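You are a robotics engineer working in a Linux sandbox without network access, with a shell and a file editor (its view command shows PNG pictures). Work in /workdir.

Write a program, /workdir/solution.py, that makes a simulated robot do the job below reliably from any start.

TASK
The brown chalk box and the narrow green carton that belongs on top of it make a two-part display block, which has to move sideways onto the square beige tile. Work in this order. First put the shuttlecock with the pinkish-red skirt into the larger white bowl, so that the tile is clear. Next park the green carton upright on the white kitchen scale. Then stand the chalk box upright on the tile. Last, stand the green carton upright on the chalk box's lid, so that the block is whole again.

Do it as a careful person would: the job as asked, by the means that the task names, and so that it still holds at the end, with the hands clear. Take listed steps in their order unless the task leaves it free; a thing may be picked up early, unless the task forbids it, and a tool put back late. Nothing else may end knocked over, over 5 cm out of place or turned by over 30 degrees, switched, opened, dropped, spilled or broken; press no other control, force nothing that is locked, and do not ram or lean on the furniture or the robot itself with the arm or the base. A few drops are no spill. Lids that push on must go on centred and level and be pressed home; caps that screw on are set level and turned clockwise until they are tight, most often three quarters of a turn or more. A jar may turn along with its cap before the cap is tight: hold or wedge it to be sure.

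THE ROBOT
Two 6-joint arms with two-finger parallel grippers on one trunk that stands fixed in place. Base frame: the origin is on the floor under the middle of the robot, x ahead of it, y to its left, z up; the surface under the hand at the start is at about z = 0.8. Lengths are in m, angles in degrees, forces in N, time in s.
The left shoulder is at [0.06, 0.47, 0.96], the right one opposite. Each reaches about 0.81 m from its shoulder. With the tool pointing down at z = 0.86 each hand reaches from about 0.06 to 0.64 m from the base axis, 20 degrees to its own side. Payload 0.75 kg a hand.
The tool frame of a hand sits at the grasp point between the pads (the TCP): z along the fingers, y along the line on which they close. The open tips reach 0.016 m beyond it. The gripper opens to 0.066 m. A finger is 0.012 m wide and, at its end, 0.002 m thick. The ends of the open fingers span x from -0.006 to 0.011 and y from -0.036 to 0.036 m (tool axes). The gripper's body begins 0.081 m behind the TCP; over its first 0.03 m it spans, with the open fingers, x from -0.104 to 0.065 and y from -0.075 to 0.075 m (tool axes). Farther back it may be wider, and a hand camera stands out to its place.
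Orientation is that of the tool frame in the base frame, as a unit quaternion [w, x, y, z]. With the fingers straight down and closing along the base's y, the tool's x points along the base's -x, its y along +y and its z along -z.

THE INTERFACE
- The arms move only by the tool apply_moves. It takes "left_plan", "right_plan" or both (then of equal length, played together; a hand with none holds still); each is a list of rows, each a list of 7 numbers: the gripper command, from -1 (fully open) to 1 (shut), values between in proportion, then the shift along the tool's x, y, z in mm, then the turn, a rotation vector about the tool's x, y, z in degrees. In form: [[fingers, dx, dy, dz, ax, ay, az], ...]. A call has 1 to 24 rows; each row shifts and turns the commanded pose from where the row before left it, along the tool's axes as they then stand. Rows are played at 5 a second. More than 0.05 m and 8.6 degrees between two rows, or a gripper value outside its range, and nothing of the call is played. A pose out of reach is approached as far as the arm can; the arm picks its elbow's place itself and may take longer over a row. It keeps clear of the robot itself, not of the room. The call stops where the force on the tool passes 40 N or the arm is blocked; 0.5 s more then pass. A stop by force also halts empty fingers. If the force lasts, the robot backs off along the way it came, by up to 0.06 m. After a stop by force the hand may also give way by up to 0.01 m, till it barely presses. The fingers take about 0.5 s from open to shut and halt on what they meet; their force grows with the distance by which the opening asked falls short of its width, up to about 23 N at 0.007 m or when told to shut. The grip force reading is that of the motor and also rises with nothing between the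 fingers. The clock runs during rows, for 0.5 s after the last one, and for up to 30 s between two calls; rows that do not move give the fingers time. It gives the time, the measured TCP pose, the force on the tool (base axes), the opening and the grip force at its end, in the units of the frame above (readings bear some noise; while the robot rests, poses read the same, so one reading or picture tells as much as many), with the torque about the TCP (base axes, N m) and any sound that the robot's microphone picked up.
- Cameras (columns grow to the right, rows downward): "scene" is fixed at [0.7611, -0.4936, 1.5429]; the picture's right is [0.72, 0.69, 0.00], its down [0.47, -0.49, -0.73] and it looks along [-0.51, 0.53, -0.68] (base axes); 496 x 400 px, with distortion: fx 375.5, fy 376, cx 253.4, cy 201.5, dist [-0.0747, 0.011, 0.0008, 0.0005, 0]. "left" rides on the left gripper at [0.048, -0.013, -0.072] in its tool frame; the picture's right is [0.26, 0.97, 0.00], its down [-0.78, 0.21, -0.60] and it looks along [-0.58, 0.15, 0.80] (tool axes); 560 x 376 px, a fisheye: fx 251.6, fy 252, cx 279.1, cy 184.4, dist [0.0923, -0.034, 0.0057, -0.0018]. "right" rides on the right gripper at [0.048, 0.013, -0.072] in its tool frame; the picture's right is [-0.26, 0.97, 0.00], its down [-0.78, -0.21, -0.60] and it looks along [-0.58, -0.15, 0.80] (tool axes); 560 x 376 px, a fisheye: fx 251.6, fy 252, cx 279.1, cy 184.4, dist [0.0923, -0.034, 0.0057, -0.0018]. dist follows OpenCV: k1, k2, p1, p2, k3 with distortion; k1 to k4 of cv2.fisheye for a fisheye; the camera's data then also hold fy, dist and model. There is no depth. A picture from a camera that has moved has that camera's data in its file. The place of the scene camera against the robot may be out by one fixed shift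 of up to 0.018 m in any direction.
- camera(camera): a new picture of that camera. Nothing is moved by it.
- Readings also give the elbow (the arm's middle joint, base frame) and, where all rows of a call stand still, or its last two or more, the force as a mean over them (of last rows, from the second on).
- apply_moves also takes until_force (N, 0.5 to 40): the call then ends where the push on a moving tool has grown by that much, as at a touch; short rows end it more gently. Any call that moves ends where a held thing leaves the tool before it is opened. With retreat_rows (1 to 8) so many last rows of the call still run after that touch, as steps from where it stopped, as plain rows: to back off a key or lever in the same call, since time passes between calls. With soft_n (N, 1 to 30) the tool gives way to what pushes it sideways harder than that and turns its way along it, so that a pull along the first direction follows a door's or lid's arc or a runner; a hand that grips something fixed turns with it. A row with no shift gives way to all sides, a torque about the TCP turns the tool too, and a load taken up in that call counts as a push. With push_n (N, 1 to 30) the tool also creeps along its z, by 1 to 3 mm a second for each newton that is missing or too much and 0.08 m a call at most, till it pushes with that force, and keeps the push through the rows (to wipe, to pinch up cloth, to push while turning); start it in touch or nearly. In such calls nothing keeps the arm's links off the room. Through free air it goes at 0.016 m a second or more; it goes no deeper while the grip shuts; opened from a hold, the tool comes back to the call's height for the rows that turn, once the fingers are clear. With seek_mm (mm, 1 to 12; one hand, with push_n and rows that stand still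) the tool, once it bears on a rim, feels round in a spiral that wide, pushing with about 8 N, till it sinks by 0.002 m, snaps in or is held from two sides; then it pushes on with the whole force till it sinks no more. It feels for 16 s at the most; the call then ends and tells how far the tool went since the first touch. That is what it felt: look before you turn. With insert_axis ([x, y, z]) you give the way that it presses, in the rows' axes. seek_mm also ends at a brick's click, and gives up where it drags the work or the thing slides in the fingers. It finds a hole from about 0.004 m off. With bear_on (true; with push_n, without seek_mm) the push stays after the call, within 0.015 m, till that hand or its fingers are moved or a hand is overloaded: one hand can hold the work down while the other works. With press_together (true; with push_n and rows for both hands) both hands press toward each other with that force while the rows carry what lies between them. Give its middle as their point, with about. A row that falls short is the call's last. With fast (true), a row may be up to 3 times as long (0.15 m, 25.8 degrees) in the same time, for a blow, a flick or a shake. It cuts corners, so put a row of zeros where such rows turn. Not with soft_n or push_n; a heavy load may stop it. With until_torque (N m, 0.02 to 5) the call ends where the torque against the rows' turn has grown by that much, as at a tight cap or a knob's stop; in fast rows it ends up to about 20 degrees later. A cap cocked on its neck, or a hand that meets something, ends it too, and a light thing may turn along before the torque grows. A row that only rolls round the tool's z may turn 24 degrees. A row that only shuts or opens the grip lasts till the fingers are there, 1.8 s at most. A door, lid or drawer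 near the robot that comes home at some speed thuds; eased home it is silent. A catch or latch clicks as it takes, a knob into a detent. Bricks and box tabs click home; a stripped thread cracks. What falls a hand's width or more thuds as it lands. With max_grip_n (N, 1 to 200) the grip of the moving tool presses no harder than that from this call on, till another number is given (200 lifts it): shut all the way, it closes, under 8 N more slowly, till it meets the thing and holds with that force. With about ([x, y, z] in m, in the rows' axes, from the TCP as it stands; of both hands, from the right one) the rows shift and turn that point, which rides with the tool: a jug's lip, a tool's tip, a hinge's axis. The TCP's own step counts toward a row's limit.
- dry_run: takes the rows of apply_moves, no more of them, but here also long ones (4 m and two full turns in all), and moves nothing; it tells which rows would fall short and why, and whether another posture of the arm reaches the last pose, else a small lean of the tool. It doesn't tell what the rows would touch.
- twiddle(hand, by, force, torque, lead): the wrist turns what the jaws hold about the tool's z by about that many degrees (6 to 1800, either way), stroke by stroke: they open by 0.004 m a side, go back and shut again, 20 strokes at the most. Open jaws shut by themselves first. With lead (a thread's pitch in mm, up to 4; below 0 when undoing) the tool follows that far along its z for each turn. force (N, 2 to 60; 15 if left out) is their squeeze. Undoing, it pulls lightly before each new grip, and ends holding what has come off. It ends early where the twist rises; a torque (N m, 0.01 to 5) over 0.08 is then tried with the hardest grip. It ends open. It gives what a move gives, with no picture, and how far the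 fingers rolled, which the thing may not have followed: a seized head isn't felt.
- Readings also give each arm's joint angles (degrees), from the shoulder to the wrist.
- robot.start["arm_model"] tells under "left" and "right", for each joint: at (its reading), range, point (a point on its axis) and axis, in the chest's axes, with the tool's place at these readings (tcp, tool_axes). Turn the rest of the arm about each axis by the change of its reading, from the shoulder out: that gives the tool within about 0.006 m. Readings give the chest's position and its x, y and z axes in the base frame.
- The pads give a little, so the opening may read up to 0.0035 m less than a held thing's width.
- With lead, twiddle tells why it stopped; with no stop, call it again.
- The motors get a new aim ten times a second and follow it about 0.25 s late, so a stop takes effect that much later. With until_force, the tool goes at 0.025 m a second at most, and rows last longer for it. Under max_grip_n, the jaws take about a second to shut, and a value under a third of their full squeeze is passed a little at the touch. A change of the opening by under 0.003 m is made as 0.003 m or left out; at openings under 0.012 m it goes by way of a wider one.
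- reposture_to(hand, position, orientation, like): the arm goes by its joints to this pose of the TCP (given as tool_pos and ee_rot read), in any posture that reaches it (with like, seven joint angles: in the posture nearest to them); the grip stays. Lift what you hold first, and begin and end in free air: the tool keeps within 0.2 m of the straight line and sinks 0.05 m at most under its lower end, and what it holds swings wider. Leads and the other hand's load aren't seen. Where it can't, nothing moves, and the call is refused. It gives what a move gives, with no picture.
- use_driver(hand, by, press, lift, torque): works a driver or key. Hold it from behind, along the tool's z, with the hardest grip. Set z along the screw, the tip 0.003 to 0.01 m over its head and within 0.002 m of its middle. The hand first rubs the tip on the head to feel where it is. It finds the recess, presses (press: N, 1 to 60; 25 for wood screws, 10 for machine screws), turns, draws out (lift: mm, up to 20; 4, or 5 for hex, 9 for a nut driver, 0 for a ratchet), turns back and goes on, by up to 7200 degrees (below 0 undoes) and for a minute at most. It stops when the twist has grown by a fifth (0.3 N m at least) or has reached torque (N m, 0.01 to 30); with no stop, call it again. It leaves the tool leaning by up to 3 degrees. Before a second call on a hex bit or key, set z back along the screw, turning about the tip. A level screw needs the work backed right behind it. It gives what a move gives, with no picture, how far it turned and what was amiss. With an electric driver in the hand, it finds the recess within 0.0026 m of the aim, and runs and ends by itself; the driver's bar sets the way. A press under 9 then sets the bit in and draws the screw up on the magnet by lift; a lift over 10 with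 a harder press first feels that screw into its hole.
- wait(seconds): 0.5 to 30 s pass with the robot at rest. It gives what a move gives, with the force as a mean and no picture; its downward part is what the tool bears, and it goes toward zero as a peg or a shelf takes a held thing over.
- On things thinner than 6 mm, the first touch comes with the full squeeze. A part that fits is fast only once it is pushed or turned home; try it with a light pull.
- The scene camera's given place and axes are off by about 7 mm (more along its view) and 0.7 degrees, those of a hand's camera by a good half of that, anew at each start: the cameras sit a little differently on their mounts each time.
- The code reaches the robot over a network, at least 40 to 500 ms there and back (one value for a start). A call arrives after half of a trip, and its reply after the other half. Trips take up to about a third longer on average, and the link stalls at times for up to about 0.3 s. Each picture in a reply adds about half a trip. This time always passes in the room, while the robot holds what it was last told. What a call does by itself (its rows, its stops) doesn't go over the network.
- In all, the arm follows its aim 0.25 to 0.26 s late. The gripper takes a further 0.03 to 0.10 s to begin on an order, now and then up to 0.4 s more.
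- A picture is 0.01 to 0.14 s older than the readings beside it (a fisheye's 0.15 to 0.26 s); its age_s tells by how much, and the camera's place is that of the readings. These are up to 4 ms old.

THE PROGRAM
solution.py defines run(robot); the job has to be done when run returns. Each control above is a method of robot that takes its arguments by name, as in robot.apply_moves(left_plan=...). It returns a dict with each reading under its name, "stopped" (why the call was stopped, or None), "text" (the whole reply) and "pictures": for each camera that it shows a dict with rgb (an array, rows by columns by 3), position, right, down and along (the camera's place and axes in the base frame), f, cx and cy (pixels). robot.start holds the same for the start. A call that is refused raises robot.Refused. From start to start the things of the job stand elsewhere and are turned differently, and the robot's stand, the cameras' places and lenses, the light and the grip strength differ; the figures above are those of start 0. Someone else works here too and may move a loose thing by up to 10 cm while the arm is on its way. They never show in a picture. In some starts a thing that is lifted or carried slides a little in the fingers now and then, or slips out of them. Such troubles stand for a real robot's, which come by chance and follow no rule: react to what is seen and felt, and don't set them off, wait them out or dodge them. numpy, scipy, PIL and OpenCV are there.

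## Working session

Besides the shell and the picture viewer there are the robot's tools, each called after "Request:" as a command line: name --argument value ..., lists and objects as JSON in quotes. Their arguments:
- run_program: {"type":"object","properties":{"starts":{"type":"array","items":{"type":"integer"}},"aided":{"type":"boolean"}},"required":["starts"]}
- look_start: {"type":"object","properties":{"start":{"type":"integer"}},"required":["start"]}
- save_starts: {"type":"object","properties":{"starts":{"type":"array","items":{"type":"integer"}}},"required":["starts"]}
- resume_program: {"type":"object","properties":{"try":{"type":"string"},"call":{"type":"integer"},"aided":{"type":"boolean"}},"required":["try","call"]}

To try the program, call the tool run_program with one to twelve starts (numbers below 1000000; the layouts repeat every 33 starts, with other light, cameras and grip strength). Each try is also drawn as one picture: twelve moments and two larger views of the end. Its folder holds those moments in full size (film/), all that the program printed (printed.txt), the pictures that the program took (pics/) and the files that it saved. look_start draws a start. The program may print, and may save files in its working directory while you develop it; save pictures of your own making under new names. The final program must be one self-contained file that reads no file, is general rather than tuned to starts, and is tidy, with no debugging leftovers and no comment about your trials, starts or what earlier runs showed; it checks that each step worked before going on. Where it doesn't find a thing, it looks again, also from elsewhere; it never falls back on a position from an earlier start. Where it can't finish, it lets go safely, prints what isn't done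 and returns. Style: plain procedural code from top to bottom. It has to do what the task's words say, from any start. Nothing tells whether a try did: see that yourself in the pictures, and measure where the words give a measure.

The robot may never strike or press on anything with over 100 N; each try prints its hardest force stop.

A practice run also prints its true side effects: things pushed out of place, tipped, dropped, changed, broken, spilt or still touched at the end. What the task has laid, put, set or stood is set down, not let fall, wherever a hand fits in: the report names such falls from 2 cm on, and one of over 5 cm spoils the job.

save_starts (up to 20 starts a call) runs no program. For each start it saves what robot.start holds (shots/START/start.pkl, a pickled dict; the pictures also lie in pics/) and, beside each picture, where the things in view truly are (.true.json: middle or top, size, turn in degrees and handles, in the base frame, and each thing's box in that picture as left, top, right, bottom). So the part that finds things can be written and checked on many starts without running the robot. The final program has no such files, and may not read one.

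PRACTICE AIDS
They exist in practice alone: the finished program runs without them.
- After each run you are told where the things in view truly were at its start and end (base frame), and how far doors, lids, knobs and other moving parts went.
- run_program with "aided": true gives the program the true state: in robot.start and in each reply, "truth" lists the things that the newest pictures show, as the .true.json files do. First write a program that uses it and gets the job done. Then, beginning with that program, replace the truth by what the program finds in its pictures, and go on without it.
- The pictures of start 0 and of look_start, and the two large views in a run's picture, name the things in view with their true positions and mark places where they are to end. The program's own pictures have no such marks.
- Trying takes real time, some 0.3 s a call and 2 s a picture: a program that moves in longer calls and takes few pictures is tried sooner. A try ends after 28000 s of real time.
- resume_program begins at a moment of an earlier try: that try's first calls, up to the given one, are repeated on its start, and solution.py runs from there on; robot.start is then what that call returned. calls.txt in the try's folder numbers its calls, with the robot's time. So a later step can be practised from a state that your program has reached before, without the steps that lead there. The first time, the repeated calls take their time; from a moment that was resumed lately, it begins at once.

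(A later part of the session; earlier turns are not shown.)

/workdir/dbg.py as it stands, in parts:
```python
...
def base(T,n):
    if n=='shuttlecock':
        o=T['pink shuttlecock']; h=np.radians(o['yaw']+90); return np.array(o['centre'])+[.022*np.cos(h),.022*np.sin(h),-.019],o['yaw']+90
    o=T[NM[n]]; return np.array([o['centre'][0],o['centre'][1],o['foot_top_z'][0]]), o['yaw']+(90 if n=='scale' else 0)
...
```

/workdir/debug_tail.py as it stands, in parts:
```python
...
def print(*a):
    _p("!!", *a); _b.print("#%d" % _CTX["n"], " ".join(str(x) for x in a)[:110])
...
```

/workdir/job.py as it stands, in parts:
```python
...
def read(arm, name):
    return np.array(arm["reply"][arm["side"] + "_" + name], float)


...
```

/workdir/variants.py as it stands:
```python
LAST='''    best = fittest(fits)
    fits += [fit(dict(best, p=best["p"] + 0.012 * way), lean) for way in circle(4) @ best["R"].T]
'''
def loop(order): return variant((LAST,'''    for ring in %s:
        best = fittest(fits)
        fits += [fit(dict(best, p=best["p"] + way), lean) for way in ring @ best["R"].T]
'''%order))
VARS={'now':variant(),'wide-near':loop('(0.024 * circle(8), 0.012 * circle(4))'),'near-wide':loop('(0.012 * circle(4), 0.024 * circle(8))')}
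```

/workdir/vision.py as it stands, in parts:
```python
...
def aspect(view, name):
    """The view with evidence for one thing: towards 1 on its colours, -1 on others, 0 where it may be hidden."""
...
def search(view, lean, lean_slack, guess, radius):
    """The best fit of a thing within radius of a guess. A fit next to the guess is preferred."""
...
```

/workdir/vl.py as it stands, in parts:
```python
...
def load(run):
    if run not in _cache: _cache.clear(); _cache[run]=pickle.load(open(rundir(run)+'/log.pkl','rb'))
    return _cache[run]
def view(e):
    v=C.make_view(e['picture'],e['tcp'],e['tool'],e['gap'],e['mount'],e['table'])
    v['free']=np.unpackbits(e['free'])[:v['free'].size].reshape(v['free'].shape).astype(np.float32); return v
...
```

```bash
cd /workdir && cat build.sh && cat vl.py && cat var.py | head -80 && ls runs | tail -40
```

```text
#!/bin/bash
cd /workdir
cat vision.py job.py > core.py
if [ "$1" = final ]; then cp core.py solution.py; else cat core.py debug_tail.py > solution.py; fi
python3 -c "import solution" && wc -l solution.py
"""vl.py cols scale run:idx,idx ... : draw logged fits (env RE=1: replay with the present code; BOX=x0,y0,x1,y1 crops)"""
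from dbg import *
import sys, os, glob, core as C
def rundir(run): return glob.glob(f'/workdir/runs/*{run}')[0] if '_' in run else sorted(glob.glob(f'/workdir/runs/*_start{run}'))[-1]
_cache={}
def load(run):
    if run not in _cache: _cache.clear(); _cache[run]=pickle.load(open(rundir(run)+'/log.pkl','rb'))
    return _cache[run]
def view(e):
    v=C.make_view(e['picture'],e['tcp'],e['tool'],e['gap'],e['mount'],e['table'])
    v['free']=np.unpackbits(e['free'])[:v['free'].size].reshape(v['free'].shape).astype(np.float32); return v
def replay(e,v=None): return C.search(C.aspect(v or view(e),e['name']),e['lean'],e['slack'],e['guess'],e['radius'])
def line(e,p):
    n=e['name']; s='%s %6s'%(e['side'][0],n[:6])
    try:
        b,y=base(e['T'],n); y+=13*(n=='shuttlecock'); s+=' err %s %.0f'%(((p['p']-b)*1e3).round().astype(int),wrap(yaw(p['R'])-y,C.SHAPES[n]['period']))
    except KeyError: s+=' at %s'%(p['p']*1e3).round()
    return s+' lean %s e%.2f f%.2f sh%.2f m%.2f'%(rv(p['lean'])[:2],p['edges'],p['fill'],p['shown'],p['match'])
if __name__=='__main__':
    ims=[]; cols=int(sys.argv[1]); k=float(sys.argv[2])
    for spec in sys.argv[3:]:
        run,idx=spec.split(':'); L=load(run)
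        for i in idx.split(','):
            e=L[int(i)]; v=view(e); im=canvas(v,k); p=replay(e,v) if os.environ.get('RE') else e['pose']
            print(run,i,line(e,p)); draw(im,v,p['lean'],e['name'],p,k)
            if os.environ.get('BOX'):
                x0,y0,x1,y1=[int(int(a)*k) for a in os.environ['BOX'].split(',')]; im=im[y0:y1,x0:x1].copy()
            cv2.putText(im,f'{run[-7:]}:{i}',(5,im.shape[0]-8),0,0.5,(0,255,255),1); ims.append(im)
    cv2.imwrite('v/a.png',tile(ims,cols))
"""var.py names runs... : compare variants of the search on logged pictures with disturbed priors"""
import os; os.environ['OMP_NUM_THREADS']=os.environ['OPENBLAS_NUM_THREADS']='1'
from vl import *
from multiprocessing import Pool
import types, json
cv2.setNumThreads(1)
SRC=open('vision.py').read()
def variant(*subs):
    s=SRC
    for a,b in subs: assert s.count(a)==1,a; s=s.replace(a,b)
    m=types.ModuleType('v'); exec(s,m.__dict__); return m
exec(open('variants.py').read())
def one(run):
    out=[]; rng=np.random.default_rng(1)
    for i,e in enumerate(load(run)):
        if e['name'] not in sys.argv[1] or rng.random()>float(os.environ.get('P',1)): continue
        try: b,y=base(e['T'],e['name'])
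        except KeyError: continue
        v=C.aspect(view(e),e['name'])
        for rep in range(int(os.environ.get('N',1))):
            lean=C.turn(np.radians([*rng.normal(0,0.75*e['slack'],2),0]))@e['lean'] if rep or os.environ.get('DIS') else e['lean']
            g=dict(e['guess'],p=e['guess']['p']+[*rng.normal(0,0.1*e['radius'],2),0]) if rep or os.environ.get('DIS') else e['guess']
            r=[]
            for m in VARS.values():
                t=time.time(); p=m.search(v,lean,e['slack'],g,e['radius']); r.append((p['edges'],p['match'],np.linalg.norm((p['p']-b)[:2]),time.time()-t))
            out.append((e['name']+'*'*bool(e['guess'].get('held')),f'{run}:{i}',np.array(r)))
    return out
if __name__=='__main__':
    runs=[os.path.basename(d) for a in sys.argv[2:] for d in sorted(glob.glob(f'/workdir/runs/{a}*')) if os.path.exists(d+'/log.pkl')]
    R=sum(Pool(2).map(one,runs,1),[]); pickle.dump(R,open('var.pkl','wb'))
    for n in sorted({r[0] for r in R}):
        A=np.array([r[2] for r in R if r[0]==n]); best=A[:,:,0].max(1,keepdims=True); ok=A[:,:,1].max(1)>C.SHAPES[n.strip('*')]['least']; A,best=A[ok],best[ok]
        print(n,len(A))
        for k,name in enumerate(VARS): print('   %-10s edges %.3f  worse>0.1: %d  rejected %d  err med %.1f p95 %.1f >25mm %d  t %.2f'%(name,A[:,k,0].mean(),(A[:,k,0]<best[:,0]-0.1).sum(),(A[:,k,1]<C.SHAPES[n.strip('*')]['least']).sum(),1e3*np.median(A[:,k,2]),1e3*np.percentile(A[:,k,2],95),(A[:,k,2]>0.025).sum(),A[:,k,3].mean()))
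027_start221
028_start221
029_start221
030_start221
031_start103
031_start221
031_start30
031_start53
031_start59
031_start61
031_start92
031_start94
032_start240
032_start241
032_start242
032_start243
032_start244
032_start245
032_start246
032_start247
032_start248
032_start249
032_start250
032_start251
033_start252
033_start253
033_start254
033_start255
033_start256
033_start257
033_start258
033_start259
033_start260
033_start261
033_start262
034_start259
035_start103
035_start248
035_start259
035_start59
```

```bash
cd /workdir && cat runs/035_start248/log.txt | cut -c1-170 | head -120; cat variants.py; cat debug_tail.py
```

```text
 mv l #1 [-136 78 84] -> [180 237 1198] F [6 -10 9] g66.1 J [84 -13 107 53] N0 
 mv r #2 [-73 -83 54] -> [202 -177 1167] F [5 14 11] g66.1 J [80 -13 101 54] N0 
FIND 0 r r0.24 lean [ 1.4 -1. ] bowl [283 -238 799] 9/0 e0.98 f0.33 sh1.00 m1.12 err [-7 1 -1] -0 
FIND 1 r r0.24 lean [ 4.  -0.5] shuttlecock [283 -35 807] 18/0 e0.83 f0.97 sh0.95 m1.05 err [1 20 -5] -1 
 mv r #5 [53 133 -210] -> [251 -49 964] F [-5 -16 -3] g66.1 J [81 -9 76 53] N0 
FIND 2 r r0.12 lean [3.5 2. ] shuttlecock [276 -52 806] 18/0 e0.76 f0.98 sh0.98 m1.08 err [-6 3 -6] -1 
 mv r #7 [20 -4 -78] -> [274 -50 890] F [1 3 6] g66.1 J [89 -12 62 55] N0 
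FIND 3 r r0.12 lean [3.6 1.9] shuttlecock [282 -55 806] 17/0 e0.76 f0.98 sh0.85 m1.07 err [0 0 -6] -2 
 mv r #9 [8 -5 -30] -> [280 -53 860] F [1 2 5] g66.1 J [91 -13 57 55] N0 
 mv r #10 [2 -3 -7] -> [282 -55 852] F [0 3 5] g66.1 J [92 -13 56 55] N0 
 mv r #11 [0 -1 -7] -> [283 -55 845] F [1 2 6] g66.1 J [93 -13 55 55] N0 
 mv r #12 [-1 0 -16] -> [283 -55 832] F [0 2 9] g65.5 J [93 -14 53 56] N0 
 mv r #13 [0 0 0] -> [282 -53 831] F [-1 0 9] g31.4 J [93 -13 52 56] N13  {shuttl [257 -57 831] -77/87}
 mv r #14 [0 0 52] -> [280 -62 861] F [0 0 -10] g31.4 J [92 -13 60 54] N13  {shuttl [255 -66 861] -79/86}
 mv r #15 [0 0 22] -> [280 -62 882] F [0 -1 -9] g31.4 J [90 -12 63 54] N13  {shuttl [255 -65 882] -79/86}
 mv r #16 [0 0 55] -> [281 -60 934] F [1 -1 -8] g31.4 J [85 -12 71 52] N13  {shuttl [256 -64 935] -79/86}
 mv r #17 [-63 -62 42] -> [221 -119 988] F [6 14 0] g31.4 J [99 -12 74 56] N13  {shuttl [196 -122 988] -78/87}
FIND 4 r r0.12 lean [ 1.6 -2. ] bowl [285 -239 799] -1/0 e0.86 f0.32 sh0.50 m1.08 err [-5 0 -1] 0 
 mv r #19 [88 -112 -64] -> [308 -232 923] F [8 11 0] g31.4 J [118 -5 57 31] N13  {shuttl [285 -237 925] -86/83}
FIND 5 r r0.12 lean [ 1.7 -1.9] bowl [286 -218 800] 5/0 e0.73 f0.35 sh0.24 m0.97 err [-4 21 0] 0 
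 mv r #21 [1 21 1] -> [308 -213 932] F [-7 -10 -2] g31.4 J [115 -5 58 33] N13  {shuttl [284 -219 934] -84/84}
FIND 6 r r0.12 lean [ 1.1 -1.4] bowl [288 -239 799] -12/0 e0.79 f0.36 sh0.16 m1.02 err [-2 0 -1] -0 
 mv r #23 [4 -18 -9] -> [312 -229 917] F [8 11 0] g31.4 J [118 -5 55 31] N12  {shuttl [288 -234 919] -84/84}
FIND 7 r r0.12 lean [ 1.7 -1.3] bowl [301 -123 798] -2/0 e0.52 f0.26 sh0.74 m0.60 err [11 116 -2] -0 REJECTED
 mv r #25 [-89 106 59] -> [222 -129 983] F [-5 -12 -4] g31.4 J [103 -7 70 53] N13  {shuttl [197 -133 984] -82/85}
FIND 8 r r0.12 lean [ 1.  -1.3] bowl [296 -339 799] -20/0 e0.50 f0.33 sh1.00 m0.54 err [6 -100 -1] -0 REJECTED
 mv r #27 [52 -282 68] -> [276 -407 1043] F [5 3 -3] g31.4 J [122 0 81 -2] N12  {shuttl [253 -415 1045] -84/84}
FIND 9 r r0.12 lean [-0.9 -1.2] bowl [291 -244 802] -6/0 e0.81 f0.32 sh1.00 m1.00 err [1 -5 2] -0 
 mv r #29 [39 171 -117] -> [312 -241 933] F [-8 -8 0] g31.4 J [120 -3 55 28] N12  {shuttl [288 -247 934] -82/85}
FIND 10 r r0.12 lean [-0.8 -1.1] bowl [285 -227 802] -27/0 e0.67 f0.33 sh0.22 m0.90 err [-5 12 2] 0 
 mv r #31 [-3 21 -6] -> [308 -219 926] F [-8 -10 0] g31.4 J [118 -4 54 31] N13  {shuttl [284 -225 928] -82/85}
FIND 11 r r0.12 lean [-0.8 -1.1] bowl [274 -134 802] 5/0 e0.62 f0.22 sh0.63 m0.70 err [-16 105 2] 0 REJECTED
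 mv r #33 [0 -1 -50] -> [313 -214 882] F [1 3 6] g31.4 J [121 -4 45 32] N12  {shuttl [289 -220 884] -80/86}
 mv r #34 [-5 -5 -37] -> [310 -218 845] F [3 2 7] g31.4 J [125 -5 37 33] N13  {shuttl [286 -223 847] -85/84}
 mv r #35 [0 0 0] -> [309 -219 844] F [2 2 6] g46.2 J [125 -5 37 33] N0  {shuttl [290 -231 839] 173/79}
 mv r #36 [-11 -5 71] -> [294 -229 900] F [1 0 -9] g46.2 J [123 -4 50 33] N0 
 mv r #37 [-28 -4 72] -> [267 -233 972] F [2 1 -9] g66.1 J [119 -4 64 35] N0 
FIND 12 r r0.12 lean [ 0.5 -1.3] bowl [288 -242 800] -0/0 e0.84 f0.31 sh1.00 m1.03 err [-2 -3 0] -0 
FIND 13 l r0.24 lean [-0.8 -0.8] scale [312 342 798] -2/0 e0.96 f0.75 sh1.00 m1.18 err [12 -8 -2] -2 
FIND 14 l r0.24 lean [ 0.3 -0.1] box [320 91 795] -2/0 e0.70 f0.60 sh0.96 m0.91 err [-3 -3 -5] -2 
 mv l #41 [144 -46 -73] -> [321 198 1133] F [-10 6 -10] g66.1 J [85 18 87 -55] N0 
FIND 15 l r0.12 lean [1.2 1. ] carton [318 95 918] -2/0 e1.00 f0.79 sh1.00 m1.32 err [-5 1 0] -2 
 mv l #43 [-2 -63 -28] -> [320 136 1104] F [-7 9 -5] g66.1 J [83 17 79 -49] N0 
FIND 16 l r0.12 lean [1.  0.9] carton [320 94 918] -2/0 e0.98 f0.83 sh1.00 m1.30 err [-3 0 0] -2 
 mv l #45 [1 -27 -15] -> [322 108 1087] F [-8 11 -6] g66.1 J [81 16 77 -46] N0 
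FIND 17 l r0.12 lean [1.  0.8] carton [321 93 918] 178/0 e0.97 f0.87 sh0.99 m1.29 err [-2 -1 0] -2 
 mv l #47 [15 -15 -5] -> [337 92 1082] F [-11 11 -8] g66.1 J [77 16 77 -46] N0 
 mv l #48 [0 1 -7] -> [338 91 1077] F [2 -3 6] g66.1 J [78 16 76 -47] N0 
 mv l #49 [-1 2 -9] -> [337 92 1074] F [8 -8 17] g66.1 J [80 16 74 -47] N0 
 mv l #50 [0 0 56] -> [336 94 1122] F [-11 11 -9] g66.1 J [68 15 84 -44] N0 
!! INJECT carton met
 mv l #51 [-12 99 4] -> [329 188 1120] F [11 -10 5] g66.1 J [86 18 84 -55] N0 
FIND 18 l r0.12 lean [1.2 0.9] carton [318 95 918] -2/0 e0.99 f0.80 sh1.00 m1.31 err [-5 1 0] -2 
 mv l #53 [-9 -53 -15] -> [314 141 1109] F [-8 10 -7] g66.1 J [84 16 80 -48] N0 
FIND 19 l r0.12 lean [0.9 0.8] carton [320 93 918] 178/0 e0.99 f0.83 sh1.00 m1.31 err [-3 -1 0] -2 
 mv l #55 [6 -33 -21] -> [320 108 1088] F [-8 11 -6] g66.1 J [81 16 77 -46] N0 
FIND 20 l r0.12 lean [0.9 0.7] carton [321 93 918] 178/0 e0.98 f0.88 sh0.99 m1.30 err [-2 -1 0] -2 
 mv l #57 [1 -15 -15] -> [322 94 1076] F [-4 7 0] g66.1 J [81 15 74 -46] N0 
 mv l #58 [-1 -1 -9] -> [321 91 1068] F [1 0 7] g66.1 J [82 15 72 -46] N0 
 mv l #59 [0 2 -9] -> [321 92 1058] F [2 -2 6] g66.1 J [84 15 71 -46] N0 
 mv l #60 [0 2 -5] -> [320 93 1050] F [4 -4 6] g66.1 J [86 15 70 -46] N0 
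 mv l #61 [1 0 -4] -> [320 93 1046] F [3 -4 5] g66.1 J [86 16 69 -47] N0 
 mv l #62 [1 0 -8] -> [321 94 1038] F [2 -4 6] g66.1 J [88 16 68 -48] N0 
 mv l #63 [0 -1 -7] -> [322 93 1035] F [-1 -3 6] g66.1 J [89 16 67 -48] N0 
 mv l #64 [-1 0 -11] -> [322 93 1025] F [1 -1 7] g66.1 J [90 16 65 -48] N0 
 mv l #65 [-1 0 -8] -> [322 94 1016] F [1 -1 6] g66.1 J [92 16 63 -49] N0 
 mv l #66 [-1 -1 -15] -> [323 93 1002] F [2 -1 6] g66.1 J [94 17 61 -50] N0 
   TEXT heard: thud
 mv l #67 [0 0 0] -> [322 92 1001] F [0 1 6] g44.2 J [94 17 61 -50] N12 
 mv l #68 [0 0 52] -> [321 93 1035] F [-1 2 -8] g44.5 J [87 16 69 -47] N14  {carton [321 95 1017] 180/1}
 mv l #69 [0 0 18] -> [322 92 1052] F [-1 2 -9] g44.2 J [84 15 72 -46] N13  {carton [322 94 1034] 180/1}
 mv l #70 [0 0 25] -> [322 91 1080] F [-4 4 -9] g44.2 J [78 15 77 -45] N13  {carton [322 93 1062] 180/0}
 mv l #71 [51 369 -1] -> [370 461 1088] F [-10 -3 -9] g44.2 J [102 23 89 -84] N12  {carton [368 463 1070] -158/1}
 mv l #72 [4 -2 -94] -> [376 462 998] F [0 1 5] g44.2 J [116 25 72 -91] N13  {carton [375 463 979] -159/1}
FIND 21 l r0.12 lean [-1.2  0.5] scale [296 339 796] -2/0 e1.00 f0.72 sh0.58 m1.32 err [-4 -11 -4] -2 
 mv l #74 [-62 -124 -26] -> [314 334 965] F [12 -2 2] g44.2 J [130 20 57 -64] N13  {carton [313 336 947] -159/2}
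FIND 22 l r0.12 lean [0.6 0. ] scale [303 351 798] -2/0 e0.98 f0.72 sh0.24 m1.30 err [3 1 -2] -2 
 mv l #76 [8 13 -4] -> [321 347 965] F [-3 0 1] g44.2 J [130 21 57 -68] N13  {carton [320 348 947] -159/1}
 mv l #77 [0 0 -4] -> [322 347 964] F [1 -1 5] g44.2 J [131 21 57 -68] N13 
 mv l #78 [0 0 -4] -> [323 347 960] F [1 1 6] g44.2 J [131 21 56 -68] N13  {carton [322 349 942] -159/1}
 mv l #79 [0 0 -4] -> [322 347 956] F [0 0 6] g44.2 J [132 22 55 -68] N13  {carton [321 349 937] -159/1}
 mv l #80 [0 0 -4] -> [323 347 952] F [1 0 6] g44.2 J [132 22 54 -69] N13  {carton [322 349 934] -159/1}
 mv l #81 [0 0 -4] -> [323 347 948] F [1 1 6] g44.2 J [132 22 53 -69] N13  {carton [322 349 930] -159/1}
 mv l #82 [0 0 -4] -> [322 347 943] F [0 0 6] g44.2 J [133 22 52 -70] N13  {carton [322 349 925] -159/1}
 mv l #83 [0 0 -4] -> [323 347 940] F [-1 -2 6] g44.2 J [134 23 52 -70] N13  {carton [322 348 921] -159/1}
 mv l #84 [0 0 -4] -> [323 346 936] F [0 0 6] g44.2 J [134 23 51 -71] N13  {carton [322 348 918] -159/1}
 mv l #85 [0 0 -4] -> [324 346 932] F [0 1 6] g44.2 J [134 23 50 -71] N13  {carton [323 348 914] -159/1}
 mv l #86 [0 0 -4] -> [324 346 928] F [1 1 7] g44.2 J [135 24 49 -71] N13  {carton [323 348 910] -159/1}
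 mv l #87 [0 0 -4] -> [323 346 925] F [1 0 5] g44.2 J [135 24 48 -72] N13  {carton [322 348 906] -159/1}
 mv l #88 [0 0 -4] -> [322 346 921] F [1 0 7] g44.2 J [136 24 48 -72] N13  {carton [322 348 903] -159/1}
 mv l #89 [0 0 -4] -> [322 347 917] F [1 1 6] g44.2 J [136 24 47 -73] N13  {carton [321 348 899] -159/1}
 mv l #90 [0 0 -4] -> [321 347 913] F [2 1 6] g44.2 J [137 25 46 -73] N13  {carton [321 348 895] -159/1}
 mv l #91 [0 0 -4] -> [322 346 909] F [1 0 6] g44.2 J [137 25 45 -74] N12  {carton [321 348 891] -159/1}
 mv l #92 [0 0 -4] -> [322 346 906] F [1 1 6] g44.2 J [138 26 44 -74] N14  {carton [321 348 887] -159/1}
 mv l #93 [0 0 -4] -> [322 346 904] F [-1 2 14] g44.5 J [138 26 44 -75] N13 
 mv l #94 [0 0 4] -> [323 346 904] F [0 -1 4] g44.2 J [138 26 44 -75] N13 
 mv l #95 [0 0 0] -> [323 346 904] F [-2 1 -1] g66.1 J [138 26 44 -75] N0 
 mv l #96 [-15 38 107] -> [305 384 1003] F [2 -2 -8] g66.1 J [128 21 69 -72] N0 
 mv l #97 [-14 51 13] -> [292 435 1015] F [3 -1 -7] g66.1 J [127 24 78 -86] N0 
FIND 23 l r0.12 lean [1.1 1.5] carton [318 347 817] 19/0 e1.00 f0.84 sh1.00 m1.32 err [-4 -1 -1] -2 
FIND 24 l r0.12 lean [-1.4  2.5] scale [291 338 801] 179/0 e0.94 f0.64 sh0.65 m1.26 err [-9 -12 1] -1 
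 mv r #99 [0 0 40] -> [268 -233 1013] F [1 3 -8] g66.1 J [113 -4 72 35] N0 
 mv r #100 [-16 -20 57] -> [253 -251 1076] F [5 6 0] g66.1 J [117 24 71 -52] N0 
FIND 25 r r0.12 lean [-1.7 -2.1] tile [277 -53 800] -1/0 e0.75 f0.13 sh1.00 m0.90 err [-23 -23 0] -1 REJECTED
 mv r #102 [-53 71 94] -> [197 -184 1176] F [-2 -11 -12] g66.1 J [80 -12 102 53] N0 
FIND 26 r r0.24 lean [ 1.  -0.8] tile [298 -31 795] -3/0 e0.93 f0.06 sh1.00 m0.96 err [-2 -1 -5] -3 REJECTED
 mv r #104 [43 74 -36] -> [240 -110 1140] F [-7 -13 -10] g66.1 J [73 -8 93 36] N0 
FIND 27 r r0.24 lean [ 2.  -1.4] tile [301 -25 798] -2/0 e0.94 f0.06 sh0.99 m0.97 err [1 5 -2] -2 REJECTED
 mv r #106 [40 -250 -20] -> [284 -356 1113] F [9 6 5] g66.1 J [105 1 92 2] N0 
FIND 28 r r0.24 lean [-0.5 -3.4] tile [636 -287 799] -4/0 e0.61 f0.29 sh1.00 m0.72 err [336 -257 -1] -4 REJECTED
!! watch: the tile is not to be seen
 mv l #108 [-62 -340 -7] -> [231 100 1015] F [-2 13 -5] g66.1 J [96 -25 75 80] N0 
FIND 29 l r0.12 lean [-0.9  0.3] box [322 92 798] -1/0 e0.89 f0.37 sh1.00 m1.14 err [-1 -2 -2] -1 
 mv l #110 [84 -8 -29] -> [311 88 989] F [-6 13 -3] g66.1 J [89 -22 70 70] N0 
FIND 30 l r0.12 lean [-0.5 -0.1] box [321 94 801] -2/0 e0.92 f0.58 sh0.76 m1.24 err [-2 0 1] -2 
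 mv l #112 [3 6 -23] -> [318 93 969] F [0 -2 6] g66.1 J [92 -22 65 70] N0 
FIND 31 l r0.12 lean [-0.7 -0.3] box [322 95 800] -2/0 e0.77 f0.51 sh0.75 m1.08 err [-1 1 0] -2 
 mv l #114 [-3 2 -24] -> [316 95 945] F [1 -1 5] g66.1 J [96 -22 61 72] N0 
FIND 32 l r0.12 lean [-1.1 -0.7] box [324 94 800] -1/0 e0.84 f0.56 sh0.89 m1.16 err [1 0 0] -1 
 mv l #116 [1 7 -1] -> [315 101 936] F [3 -9 3] g66.1 J [97 -22 60 72] N0 
LAST='''    best = fittest(fits)
    fits += [fit(dict(best, p=best["p"] + 0.012 * way), lean) for way in circle(4) @ best["R"].T]
'''
def loop(order): return variant((LAST,'''    for ring in %s:
        best = fittest(fits)
        fits += [fit(dict(best, p=best["p"] + way), lean) for way in ring @ best["R"].T]
'''%order))
VARS={'now':variant(),'wide-near':loop('(0.024 * circle(8), 0.012 * circle(4))'),'near-wide':loop('(0.012 * circle(4), 0.024 * circle(8))')}


# ---- DEBUG (not part of the final program) ----
import pickle as _pickle, copy as _copy, traceback as _tb, builtins as _b
np.set_printoptions(precision=1, suppress=True, linewidth=200)
_LOG, _T, _CTX, _LINES = [], {}, {"step": ""}, []
_NM = {"box": "chalk box", "carton": "gel carton", "tile": "swatch tile", "scale": "kitchen scale", "bowl": "mixing bowl", "shuttlecock": "pink shuttlecock"}
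def _p(*a): _LINES.append(" ".join(str(x) for x in a))
def print(*a):
    _p("!!", *a); _b.print("#%d" % _CTX["n"], " ".join(str(x) for x in a)[:110])
def _i(v): return "[" + " ".join("%d" % round(x) for x in v) + "]"
def _note(r):
    for t in r.get("truth") or []:
        if "centre" in t and "yaw" in t:
            old = _T.get(t["name"])
            if old is not None and t["name"] in _NM.values() and np.linalg.norm(np.subtract(old["centre"], t["centre"])) > 0.0025:
                _CTX["true"] = _CTX.get("true", "") + " {%s %s %.0f/%d}" % (t["name"].split()[-1][:6], _i(np.array(t["centre"]) * 1e3), t["yaw"], t["tilt"])
                if np.linalg.norm(np.subtract(old["centre"], t["centre"])) > 0.015 and _CTX.get("load") != t["name"]: print("JUMP", t["name"], old["centre"], old["yaw"], "->", t["centre"], t["yaw"], "tilt", t["tilt"])
            _T[t["name"]] = t
def _base(n):
    o = _T.get(_NM[n])
    if o is None: return None
    if n == "shuttlecock":
        return np.array(o["centre"]) + 0.022 * direction(o["yaw"] + 103) - 0.019 * UP, o["yaw"] + 103
    return np.array([*o["centre"][:2], o["foot_top_z"][0]]), o["yaw"] + (90 if n == "scale" else 0)
def _show(n, pose):
    b = _base(n)
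    err = "" if b is None else "err %s %.0f" % (_i((pose["p"] - b[0]) * 1e3), nearest(bearing(pose["R"][:, 0]) - b[1], 0, SHAPES[n]["period"]))
    return "%s %s %.0f/%.0f e%.2f f%.2f sh%.2f m%.2f %s" % (n, _i(pose["p"] * 1e3), bearing(pose["R"][:, 0]), np.degrees(np.arccos(min(1, pose["R"][2, 2]))), pose["edges"], pose["fill"], pose["shown"], pose["match"], err)
_move, _look, _find, _search, _run = move, look, find, search, run
def move(arm, shift, *a, **k):
    _CTX["load"] = arm["load"] and _NM[arm["load"]["name"]]
    try: _move(arm, shift, *a, **k)
    finally:
        _p(" mv", arm["side"][0], "#%d" % _CTX["n"], _i(shift * 1e3), "->", _i(read(arm, "tool_pos") * 1e3), "F", _i(read(arm, "wrist_force")), "g%.1f" % (1e3 * read(arm, "finger_gap")), "J", _i(read(arm, "joint angles")[3:]), "N%.0f" % read(arm, "grasp_force"), _CTX.pop("true", ""))
def look(arm):
    v = _look(arm)
    _CTX["look"] = {"side": arm["side"], "n": _CTX["n"], "picture": v["picture"], "tcp": v["tcp"], "tool": v["axes"] @ arm["mount"][0].T, "gap": float(read(arm, "finger_gap")), "mount": arm["mount"], "table": arm["table"], "T": dict(_T)}
    return v
def search(view, lean, slack, guess, radius):
    pose = _search(view, lean, slack, guess, radius)
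    if _CTX["pose"] is None or pose["merit"] > _CTX["pose"]["merit"]: _CTX["pose"], _CTX["guess"] = pose, guess
    return pose
def find(arm, view, name, guesses, radius, slack):
    lean, _CTX["pose"] = arm["lean"], None
    pose = _find(arm, view, name, guesses, radius, slack)
    guess = _CTX["guess"]
    _LOG.append(dict(_CTX["look"], name=name, guess=guess, radius=radius, slack=slack, lean=lean, pose=_CTX["pose"], ok=pose is not None, free=np.packbits(view["free"] > 0.5)))
    _p("FIND", len(_LOG) - 1, arm["side"][0], "r%.2f" % radius, "lean", Rotation.from_matrix(_CTX["pose"]["lean"]).as_rotvec(degrees=True)[:2], _show(name, _CTX["pose"]), "" if pose else "REJECTED")
    return pose
class _Proxy:
    def __init__(self, robot): self._r = robot; self.start = robot.start; self.Refused = robot.Refused; _CTX["n"] = 0; _note(robot.start)
    def __getattr__(self, name):
        def call(**k):
            r = getattr(self._r, name)(**k); _CTX["n"] += 1; _note(r)
            extra = [l for l in r.get("text", "").split("\n") if l and not l.startswith(("t:", "left_", "right_", "chest", "truth", "left joints allow", "right joints allow", "stops so far"))]
            if extra and name != "camera": _p("   TEXT", " | ".join(extra)[:200])
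            return r
        return call
def run(robot):
    try: _run(_Proxy(robot))
    finally:
        _pickle.dump(_LOG, open("log.pkl", "wb")); open("log.txt", "w").write("\n".join(_LINES) + "\n")
```

```bash
cd /workdir && ls runs | wc -l; ls runs/*/log.pkl | wc -l; ls shots | wc -l; nproc; df -h . | tail -1; cat mont.py; python3 mont.py 033
```

```text
164
107
20
2
/dev/vda        252G  6.2G   75G   8% /
import sys,glob,os
from PIL import Image, ImageDraw
# one row per try: film moments 3,5,7,9,11
dirs=sorted(glob.glob(f'runs/{sys.argv[1]}_*'))
W,H=200,200
idx=[3,6,8,11]
im=Image.new('RGB',(W*len(idx)*2,H*((len(dirs)+1)//2)))
for k,d in enumerate(dirs):
    fs=sorted(glob.glob(d+'/film/*.png'))
    for j,i in enumerate(idx):
        p=Image.open(fs[i]).convert('RGB').crop((230,60,530,360)).resize((W,H),Image.LANCZOS)
        ImageDraw.Draw(p).text((3,3),d.split('start')[1]+' '+os.path.basename(fs[i])[3:-4],fill=(255,255,0))
        im.paste(p,(W*(j+len(idx)*(k%2)),H*(k//2)))
im.save(f'mont_{sys.argv[1]}.png')
```

View /workdir/mont_033.png

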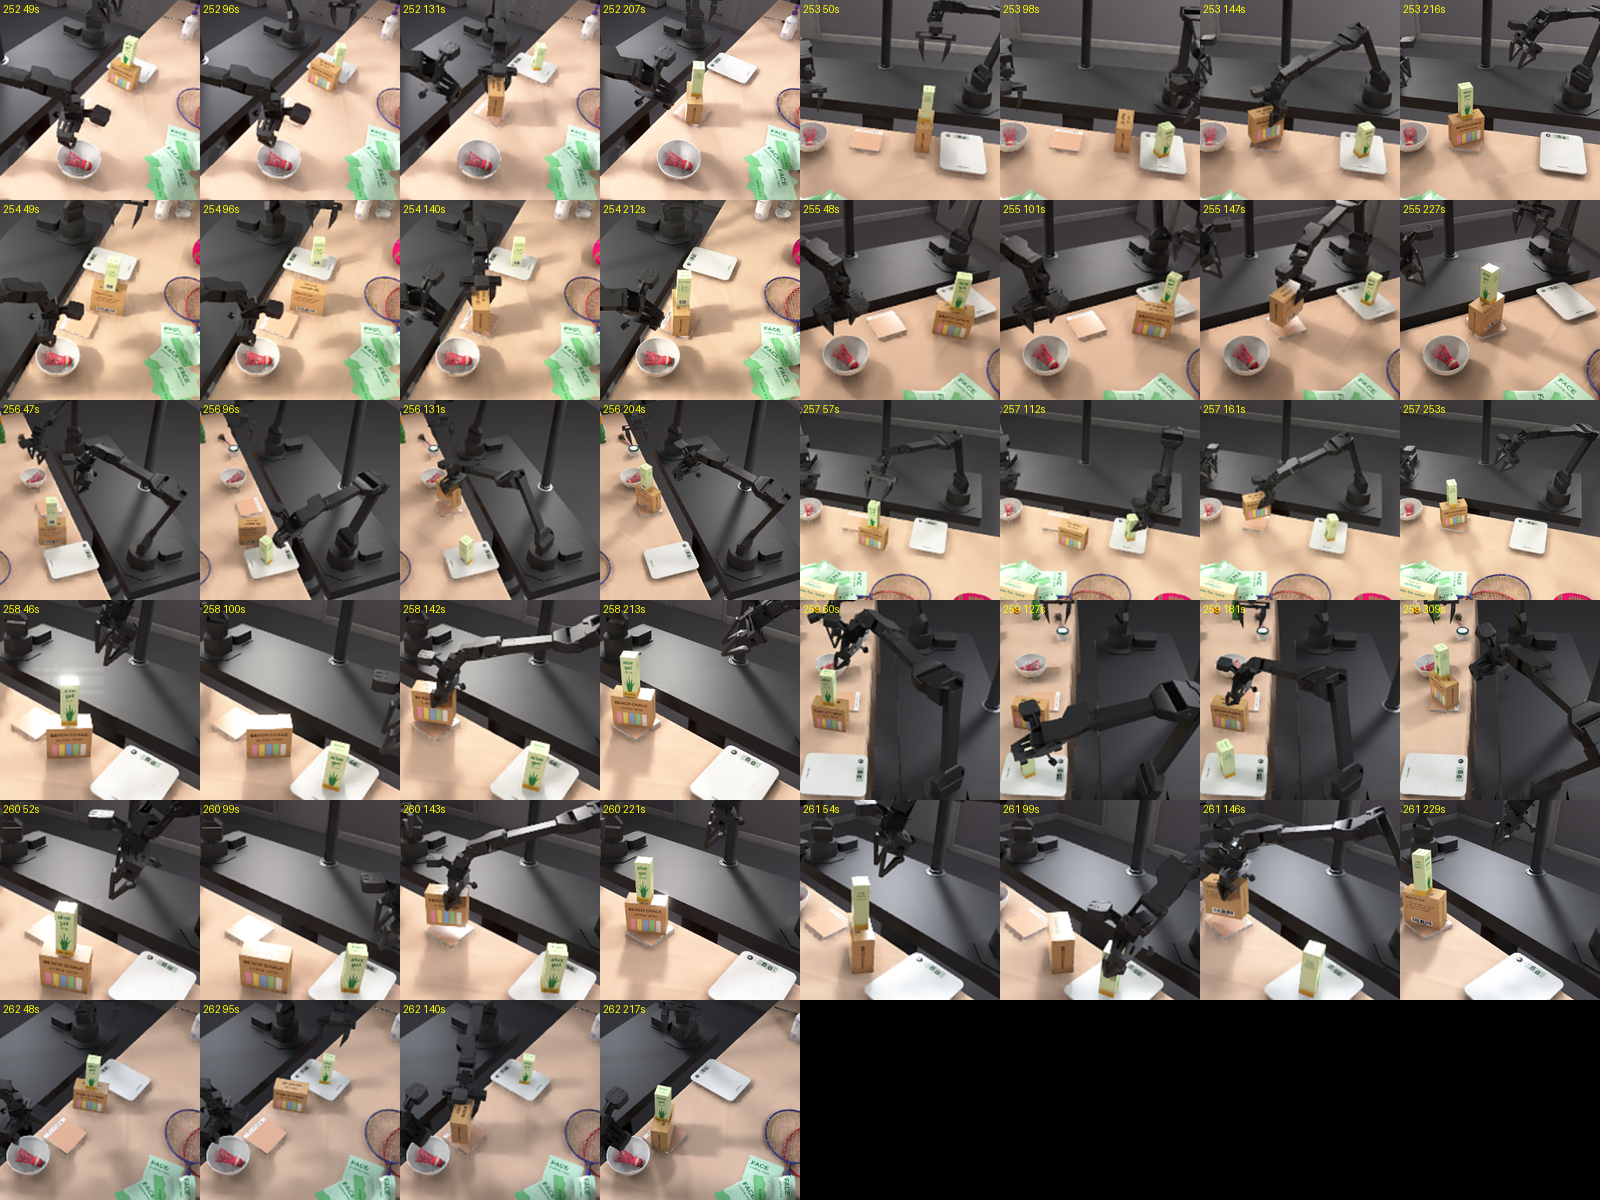

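```bash
cd /workdir && cat > tstat.py <<'EOF'
import os; os.environ['OMP_NUM_THREADS']=os.environ['OPENBLAS_NUM_THREADS']='1'
from vl import *
from multiprocessing import Pool
def one(run):
    L=load(run); out=[]
    if not L or 'side' not in L[0] or 'free' not in L[0]: return None
    for side in ('right','left'):
        es=[e for e in L if e['side']==side]
        if not es: out+= [0,0]; continue
        g=np.mean([(e['picture']['rgb'][...,1]>250).mean() for e in es]); b=np.mean([(e['picture']['rgb'].min(2)>245).mean() for e in es])
        out+=[g,b]
    return run,out
runs=[os.path.basename(d) for d in sorted(glob.glob('/workdir/runs/*')) if os.path.exists(d+'/log.pkl')]
R=[r for r in Pool(2).map(one,runs,1) if r]
for r,o in sorted(R,key=lambda x:-x[1][0])[:22]: print(r,np.round(o,2).tolist())
print(len(R),len({r.split('start')[1] for r,o in R}))
print()
for r,o in sorted(R,key=lambda x:-x[1][2])[:12]: print(r,np.round(o,2).tolist())
EOF
python3 tstat.py; grep -h "FIND.*tile" runs/0[12]*/log.txt runs/03*/log.txt | wc -l; grep "FIND.*tile.*REJ" runs/0[123]*/log.txt | cut -c1-150 | tail -50
```

```text
035_start248 [0.31, 0.18, 0.01, 0.01]
018_start104 [0.31, 0.17, 0.05, 0.02]
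012_start38 [0.09, 0.03, 0.0, 0.0]
015_start51 [0.08, 0.02, 0.04, 0.01]
018_start100 [0.07, 0.04, 0.05, 0.03]
018_start111 [0.07, 0.02, 0.02, 0.01]
015_start66 [0.07, 0.03, 0.09, 0.04]
016_start78 [0.06, 0.03, 0.01, 0.0]
016_start80 [0.06, 0.01, 0.0, 0.0]
015_start70 [0.05, 0.02, 0.0, 0.0]
025_start53 [0.05, 0.02, 0.09, 0.04]
015_start50 [0.05, 0.01, 0.01, 0.01]
010_start14 [0.05, 0.01, 0.11, 0.04]
035_start103 [0.04, 0.01, 0.02, 0.01]
019_start103 [0.04, 0.01, 0.01, 0.0]
009_start14 [0.04, 0.01, 0.14, 0.05]
025_start55 [0.04, 0.01, 0.01, 0.01]
031_start53 [0.04, 0.02, 0.08, 0.04]
031_start103 [0.04, 0.01, 0.01, 0.0]
007_start1 [0.04, 0.01, 0.06, 0.03]
015_start69 [0.03, 0.01, 0.01, 0.01]
015_start67 [0.03, 0.01, 0.03, 0.01]
100 85

019_start101 [0.01, 0.0, 0.19, 0.1]
024_start61 [0.0, 0.0, 0.17, 0.09]
031_start61 [0.0, 0.0, 0.16, 0.08]
009_start14 [0.04, 0.01, 0.14, 0.05]
019_start105 [0.02, 0.0, 0.12, 0.06]
010_start14 [0.05, 0.01, 0.11, 0.04]
010_start16 [0.01, 0.0, 0.1, 0.04]
015_start66 [0.07, 0.03, 0.09, 0.04]
025_start53 [0.05, 0.02, 0.09, 0.04]
031_start53 [0.04, 0.02, 0.08, 0.04]
035_start259 [0.03, 0.01, 0.08, 0.04]
015_start72 [0.0, 0.0, 0.07, 0.03]
312
runs/017_start82/log.txt:FIND 32 r r0.12 lean [-4.5  6.1] tile [291 -53 794] 89/0 e0.71 f0.87 sh1.00 m0.93 err [-7 -34 -6] -0 REJECTED
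runs/024_start94/log.txt:FIND 21 r r0.12 lean [-4.6 -2.3] tile [440 4 795] 86/0 e0.73 f0.81 sh1.00 m0.95 err [40 34 -5] -4 REJECTED
runs/024_start94/log.txt:FIND 22 r r0.24 lean [-2.5 -6.2] tile [407 -33 797] -0/0 e0.73 f0.84 sh1.00 m0.95 err [7 -3 -3] -0 REJECTED
runs/024_start94/log.txt:FIND 23 r r0.24 lean [-1.1 -4.8] tile [399 -23 795] -2/0 e0.74 f0.80 sh1.00 m0.96 err [-1 7 -5] -2 REJECTED
runs/024_start94/log.txt:FIND 24 r r0.24 lean [-4.5 -2.1] tile [364 -201 799] -5/0 e0.40 f0.79 sh1.00 m0.62 err [-36 -171 -1] -5 REJECTED
runs/024_start94/log.txt:FIND 38 r r0.24 lean [-7.2 -0.8] tile [337 -297 800] 2/0 e0.35 f0.86 sh1.00 m0.57 err [-63 -267 0] 2 REJECTED
runs/024_start94/log.txt:FIND 39 r r0.24 lean [-3.  -6.1] tile [406 -35 796] -0/0 e0.73 f0.88 sh1.00 m0.95 err [6 -5 -4] -0 REJECTED
runs/035_start248/log.txt:FIND 25 r r0.12 lean [-1.7 -2.1] tile [277 -53 800] -1/0 e0.75 f0.13 sh1.00 m0.90 err [-23 -23 0] -1 REJECTED
runs/035_start248/log.txt:FIND 26 r r0.24 lean [ 1.  -0.8] tile [298 -31 795] -3/0 e0.93 f0.06 sh1.00 m0.96 err [-2 -1 -5] -3 REJECTED
runs/035_start248/log.txt:FIND 27 r r0.24 lean [ 2.  -1.4] tile [301 -25 798] -2/0 e0.94 f0.06 sh0.99 m0.97 err [1 5 -2] -2 REJECTED
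runs/035_start248/log.txt:FIND 28 r r0.24 lean [-0.5 -3.4] tile [636 -287 799] -4/0 e0.61 f0.29 sh1.00 m0.72 err [336 -257 -1] -4 REJECTED
runs/035_start248/log.txt:FIND 39 r r0.24 lean [ 0.4 -0.5] tile [297 -35 795] 88/0 e0.90 f0.08 sh1.00 m0.93 err [-3 -5 -5] -2 REJECTED
runs/035_start248/log.txt:FIND 40 r r0.24 lean [ 0.1 -2. ] tile [303 -36 797] -1/0 e0.85 f0.24 sh0.99 m0.95 err [3 -6 -3] -1 REJECTED
runs/035_start248/log.txt:FIND 41 r r0.24 lean [-1.3 -3.5] tile [639 -290 799] 87/0 e0.64 f0.29 sh1.00 m0.76 err [339 -260 -1] -3 REJECTED
runs/035_start248/log.txt:FIND 42 r r0.24 lean [ 1.4 -1.3] tile [298 -37 797] -2/0 e0.84 f0.31 sh0.99 m0.96 err [-2 -7 -3] -2 REJECTED
runs/035_start248/log.txt:FIND 43 r r0.24 lean [-0. -3.] tile [632 -285 800] -4/0 e0.59 f0.30 sh1.00 m0.71 err [332 -255 0] -4 REJECTED
```

```bash
cd /workdir && cat > tvar.py <<'EOF'
"""tile looks: positive (as logged, with disturbed guesses) and negative (tile out of range) searches under variants"""
import os; os.environ['OMP_NUM_THREADS']=os.environ['OPENBLAS_NUM_THREADS']='1'
from vl import *
from multiprocessing import Pool
import types
cv2.setNumThreads(1)
SRC=open('vision.py').read()
def variant(*subs):
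    s=SRC
    for a,b in subs: assert s.count(a)==1,a; s=s.replace(a,b)
    m=types.ModuleType('v'); exec(s,m.__dict__); return m
exec(open('tvariants.py').read())
def one(run):
    out=[]; rng=np.random.default_rng(1); L=load(run)
    if not L or 'side' not in L[0] or 'free' not in L[0]: return []
    for i,e in enumerate(L):
        if e['name']!='tile': continue
        try: b,y=base(e['T'],'tile')
        except KeyError: continue
        v0=view(e); V=[m.aspect(v0,'tile') for m in VARS.values()]
        for kind in os.environ.get('K','log,neg').split(','):
            g,r=e['guess'],e['radius']
            if kind=='neg':
                a=rng.uniform(-2.2,2.2); g=dict(g,p=b+0.25*np.array([np.cos(a),np.sin(a),0])); r=0.12
            if kind=='dis':
                if r>0.2: continue
                g=dict(g,p=b+[*rng.normal(0,0.03,2),0])
            res=[]
            for m,v in zip(VARS.values(),V):
                p=m.search(v,e['lean'],e['slack'],g,r); res.append((p['edges'],p['fill'],p['shown'],p['match'],np.linalg.norm((p['p']-b)[:2]),np.linalg.norm((p['p']-g['p'])[:2])))
            out.append((kind,f'{run}:{i}',np.array(res)))
    return out
if __name__=='__main__':
    runs=[os.path.basename(d) for a in sys.argv[1:] for d in sorted(glob.glob(f'/workdir/runs/{a}*')) if os.path.exists(d+'/log.pkl')]
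    R=sum(Pool(2).map(one,runs,1),[]); pickle.dump((list(VARS),R),open('tvar.pkl','wb'))
    for k,name in enumerate(VARS):
        A=np.array([r[2][k] for r in R]); N=np.array([r[0]+' '+r[1] for r in R]); good=A[:,4]<0.02
        print('==',name,len(A),'right',good.sum())
        for i in np.flatnonzero(good)[np.argsort(A[good,3])][:12]: print('  right',N[i],A[i].round(3).tolist())
        for i in np.flatnonzero(~good)[np.argsort(-A[~good,3])][:14]: print('  wrong',N[i],A[i].round(3).tolist())
EOF
cat > tvariants.py <<'EOF'
VARS={'now':variant()}
EOF
time K=log,neg,dis timeout 570 python3 tvar.py 035 031 024 018
```

```text
== now 243 right 143
  right log 035_start248:39 [0.898, 0.076, 1.0, 0.928, 0.006, 0.159]
  right log 024_start94:39 [0.726, 0.878, 1.0, 0.946, 0.008, 0.137]
  right log 035_start248:40 [0.853, 0.24, 0.993, 0.949, 0.007, 0.094]
  right log 024_start94:22 [0.73, 0.843, 1.0, 0.95, 0.007, 0.14]
  right log 035_start248:26 [0.933, 0.057, 1.0, 0.956, 0.002, 0.162]
  right log 024_start94:23 [0.741, 0.796, 1.0, 0.961, 0.007, 0.025]
  right log 035_start248:42 [0.838, 0.309, 0.994, 0.962, 0.008, 0.099]
  right log 035_start248:27 [0.942, 0.061, 0.993, 0.967, 0.005, 0.093]
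  right dis 035_start248:45 [0.823, 0.126, 1.0, 0.974, 0.008, 0.012]
  right log 035_start248:44 [0.853, 0.303, 1.0, 0.974, 0.008, 0.159]
  right log 024_start94:40 [0.673, 0.648, 1.0, 0.993, 0.008, 0.024]
  right log 035_start248:45 [0.858, 0.124, 1.0, 1.008, 0.003, 0.009]
  wrong log 035_start103:35 [0.978, 0.861, 0.568, 1.298, 0.02, 0.001]
  wrong dis 031_start53:26 [0.769, 0.844, 0.643, 1.089, 0.022, 0.025]
  wrong neg 024_start94:38 [0.848, 0.791, 0.861, 1.068, 0.367, 0.127]
  wrong log 024_start61:17 [0.827, 0.961, 1.0, 1.047, 0.053, 0.092]
  wrong dis 031_start61:18 [0.817, 0.907, 1.0, 1.037, 0.053, 0.028]
  wrong log 031_start61:18 [0.815, 0.907, 1.0, 1.035, 0.053, 0.092]
  wrong neg 031_start30:25 [0.772, 0.574, 0.47, 0.992, 0.343, 0.13]
  wrong log 031_start30:25 [0.767, 0.763, 0.827, 0.987, 0.046, 0.04]
  wrong dis 031_start103:26 [0.761, 0.794, 0.915, 0.981, 0.06, 0.078]
  wrong neg 031_start92:19 [0.724, 0.625, 1.0, 0.944, 0.305, 0.108]
  wrong neg 024_start57:27 [0.717, 0.789, 0.34, 0.937, 0.24, 0.071]
  wrong neg 031_start221:27 [0.715, 0.94, 0.453, 0.935, 0.241, 0.08]
  wrong neg 031_start53:18 [0.673, 0.547, 1.0, 0.892, 0.294, 0.106]
  wrong neg 035_start248:39 [0.677, 0.518, 1.0, 0.884, 0.286, 0.077]
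real	1m20.034s
user	2m26.918s
sys	0m0.640s
```

```bash
cd /workdir && RE=1 python3 vl.py 3 1.0 031_start61:18,19 031_start30:25 024_start94:21,22 035_start248:25 035_start103:35 031_start53:26 031_start103:26; grep -E "FIND.*tile|!!" runs/031_start61/log.txt runs/031_start30/log.txt runs/024_start94/log.txt| cut -c1-170
```

```text
031_start61 18 r   tile err [41 34 -6] -4 lean [-4.2 -2.8] e0.81 f0.91 sh1.00 m1.03
031_start61 19 r   tile err [18  2  2] -3 lean [-5.9 -3.8] e0.95 f0.70 sh1.00 m1.17
031_start30 25 r   tile err [-45   3   1] 2 lean [-0.6  1. ] e0.77 f0.76 sh0.83 m0.99
024_start94 21 r   tile err [18  1  5] -4 lean [-6.4 -1.7] e0.96 f0.75 sh1.00 m1.18
024_start94 22 r   tile err [ 7 -3 -3] -0 lean [-2.5 -6.2] e0.73 f0.84 sh1.00 m0.95
035_start248 25 r   tile err [-35 -51   1] -1 lean [-7.2  0.7] e0.73 f0.19 sh1.00 m0.81
035_start103 35 r   tile err [-17  11  -7] 6 lean [1.6 3.8] e0.98 f0.86 sh0.57 m1.30
031_start53 26 r   tile err [14  3  2] -3 lean [-3.  -0.3] e0.98 f0.90 sh0.47 m1.30
031_start103 26 r   tile err [-16  11  -7] 6 lean [1.7 3.7] e0.98 f0.89 sh0.68 m1.30
runs/031_start61/log.txt:FIND 18 r r0.12 lean [-4.2 -2.9] tile [441 4 793] 176/0 e0.82 f0.91 sh1.00 m1.04 err [41 34 -7] -4 
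runs/031_start61/log.txt:FIND 19 r r0.12 lean [-5.9 -3.8] tile [418 -28 802] -3/0 e0.95 f0.70 sh1.00 m1.17 err [18 2 2] -3 
runs/031_start61/log.txt:FIND 26 r r0.12 lean [-5.6 -3.7] tile [416 -27 803] -3/0 e0.97 f0.95 sh1.00 m1.29 err [16 3 3] -3 
runs/031_start61/log.txt:FIND 28 r r0.12 lean [-5.6 -3.7] tile [416 -28 804] -3/0 e0.97 f0.92 sh0.59 m1.29 err [16 2 4] -3 
runs/031_start61/log.txt:FIND 30 r r0.12 lean [-5.6 -3.6] tile [416 -27 804] -3/0 e0.97 f0.92 sh0.44 m1.29 err [16 3 4] -3 
runs/031_start61/log.txt:!! Done.
runs/031_start30/log.txt:FIND 16 r r0.12 lean [-0.5  1. ] tile [344 -23 800] 2/0 e0.98 f0.90 sh0.94 m1.20 err [-6 6 0] 2 
runs/031_start30/log.txt:FIND 23 r r0.12 lean [-0.5  1. ] tile [344 -22 799] 2/0 e0.98 f0.94 sh0.98 m1.30 err [-6 7 -1] 2 
runs/031_start30/log.txt:FIND 25 r r0.12 lean [-0.5  1. ] tile [343 -23 799] 2/0 e0.97 f0.85 sh0.61 m1.29 err [-7 6 -1] 2 
runs/031_start30/log.txt:!! Done.
runs/024_start94/log.txt:FIND 21 r r0.12 lean [-4.6 -2.3] tile [440 4 795] 86/0 e0.73 f0.81 sh1.00 m0.95 err [40 34 -5] -4 REJECTED
runs/024_start94/log.txt:FIND 22 r r0.24 lean [-2.5 -6.2] tile [407 -33 797] -0/0 e0.73 f0.84 sh1.00 m0.95 err [7 -3 -3] -0 REJECTED
runs/024_start94/log.txt:FIND 23 r r0.24 lean [-1.1 -4.8] tile [399 -23 795] -2/0 e0.74 f0.80 sh1.00 m0.96 err [-1 7 -5] -2 REJECTED
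runs/024_start94/log.txt:FIND 24 r r0.24 lean [-4.5 -2.1] tile [364 -201 799] -5/0 e0.40 f0.79 sh1.00 m0.62 err [-36 -171 -1] -5 REJECTED
runs/024_start94/log.txt:!! stand box on tile: the tile is not to be seen
runs/024_start94/log.txt:!! stand box on tile: stopped in row 9 (left hand): the held thing left the tool; the commanded pose is now the measured one
runs/024_start94/log.txt:FIND 38 r r0.24 lean [-7.2 -0.8] tile [337 -297 800] 2/0 e0.35 f0.86 sh1.00 m0.57 err [-63 -267 0] 2 REJECTED
runs/024_start94/log.txt:FIND 39 r r0.24 lean [-3.  -6.1] tile [406 -35 796] -0/0 e0.73 f0.88 sh1.00 m0.95 err [6 -5 -4] -0 REJECTED
runs/024_start94/log.txt:FIND 40 r r0.24 lean [-1.  -4.7] tile [397 -23 795] 88/0 e0.67 f0.65 sh1.00 m0.99 err [-3 7 -5] -2 
runs/024_start94/log.txt:FIND 41 r r0.12 lean [-6.5 -2.8] tile [417 -28 802] -3/0 e0.96 f0.91 sh1.00 m1.28 err [17 2 2] -3 
runs/024_start94/log.txt:FIND 43 r r0.12 lean [-6.3 -2.8] tile [417 -28 804] -3/0 e0.98 f0.94 sh1.00 m1.30 err [17 2 4] -3 
runs/024_start94/log.txt:FIND 45 r r0.12 lean [-6.3 -2.7] tile [417 -28 804] 87/0 e0.99 f0.89 sh0.51 m1.31 err [17 2 4] -3 
runs/024_start94/log.txt:!! Done.
```

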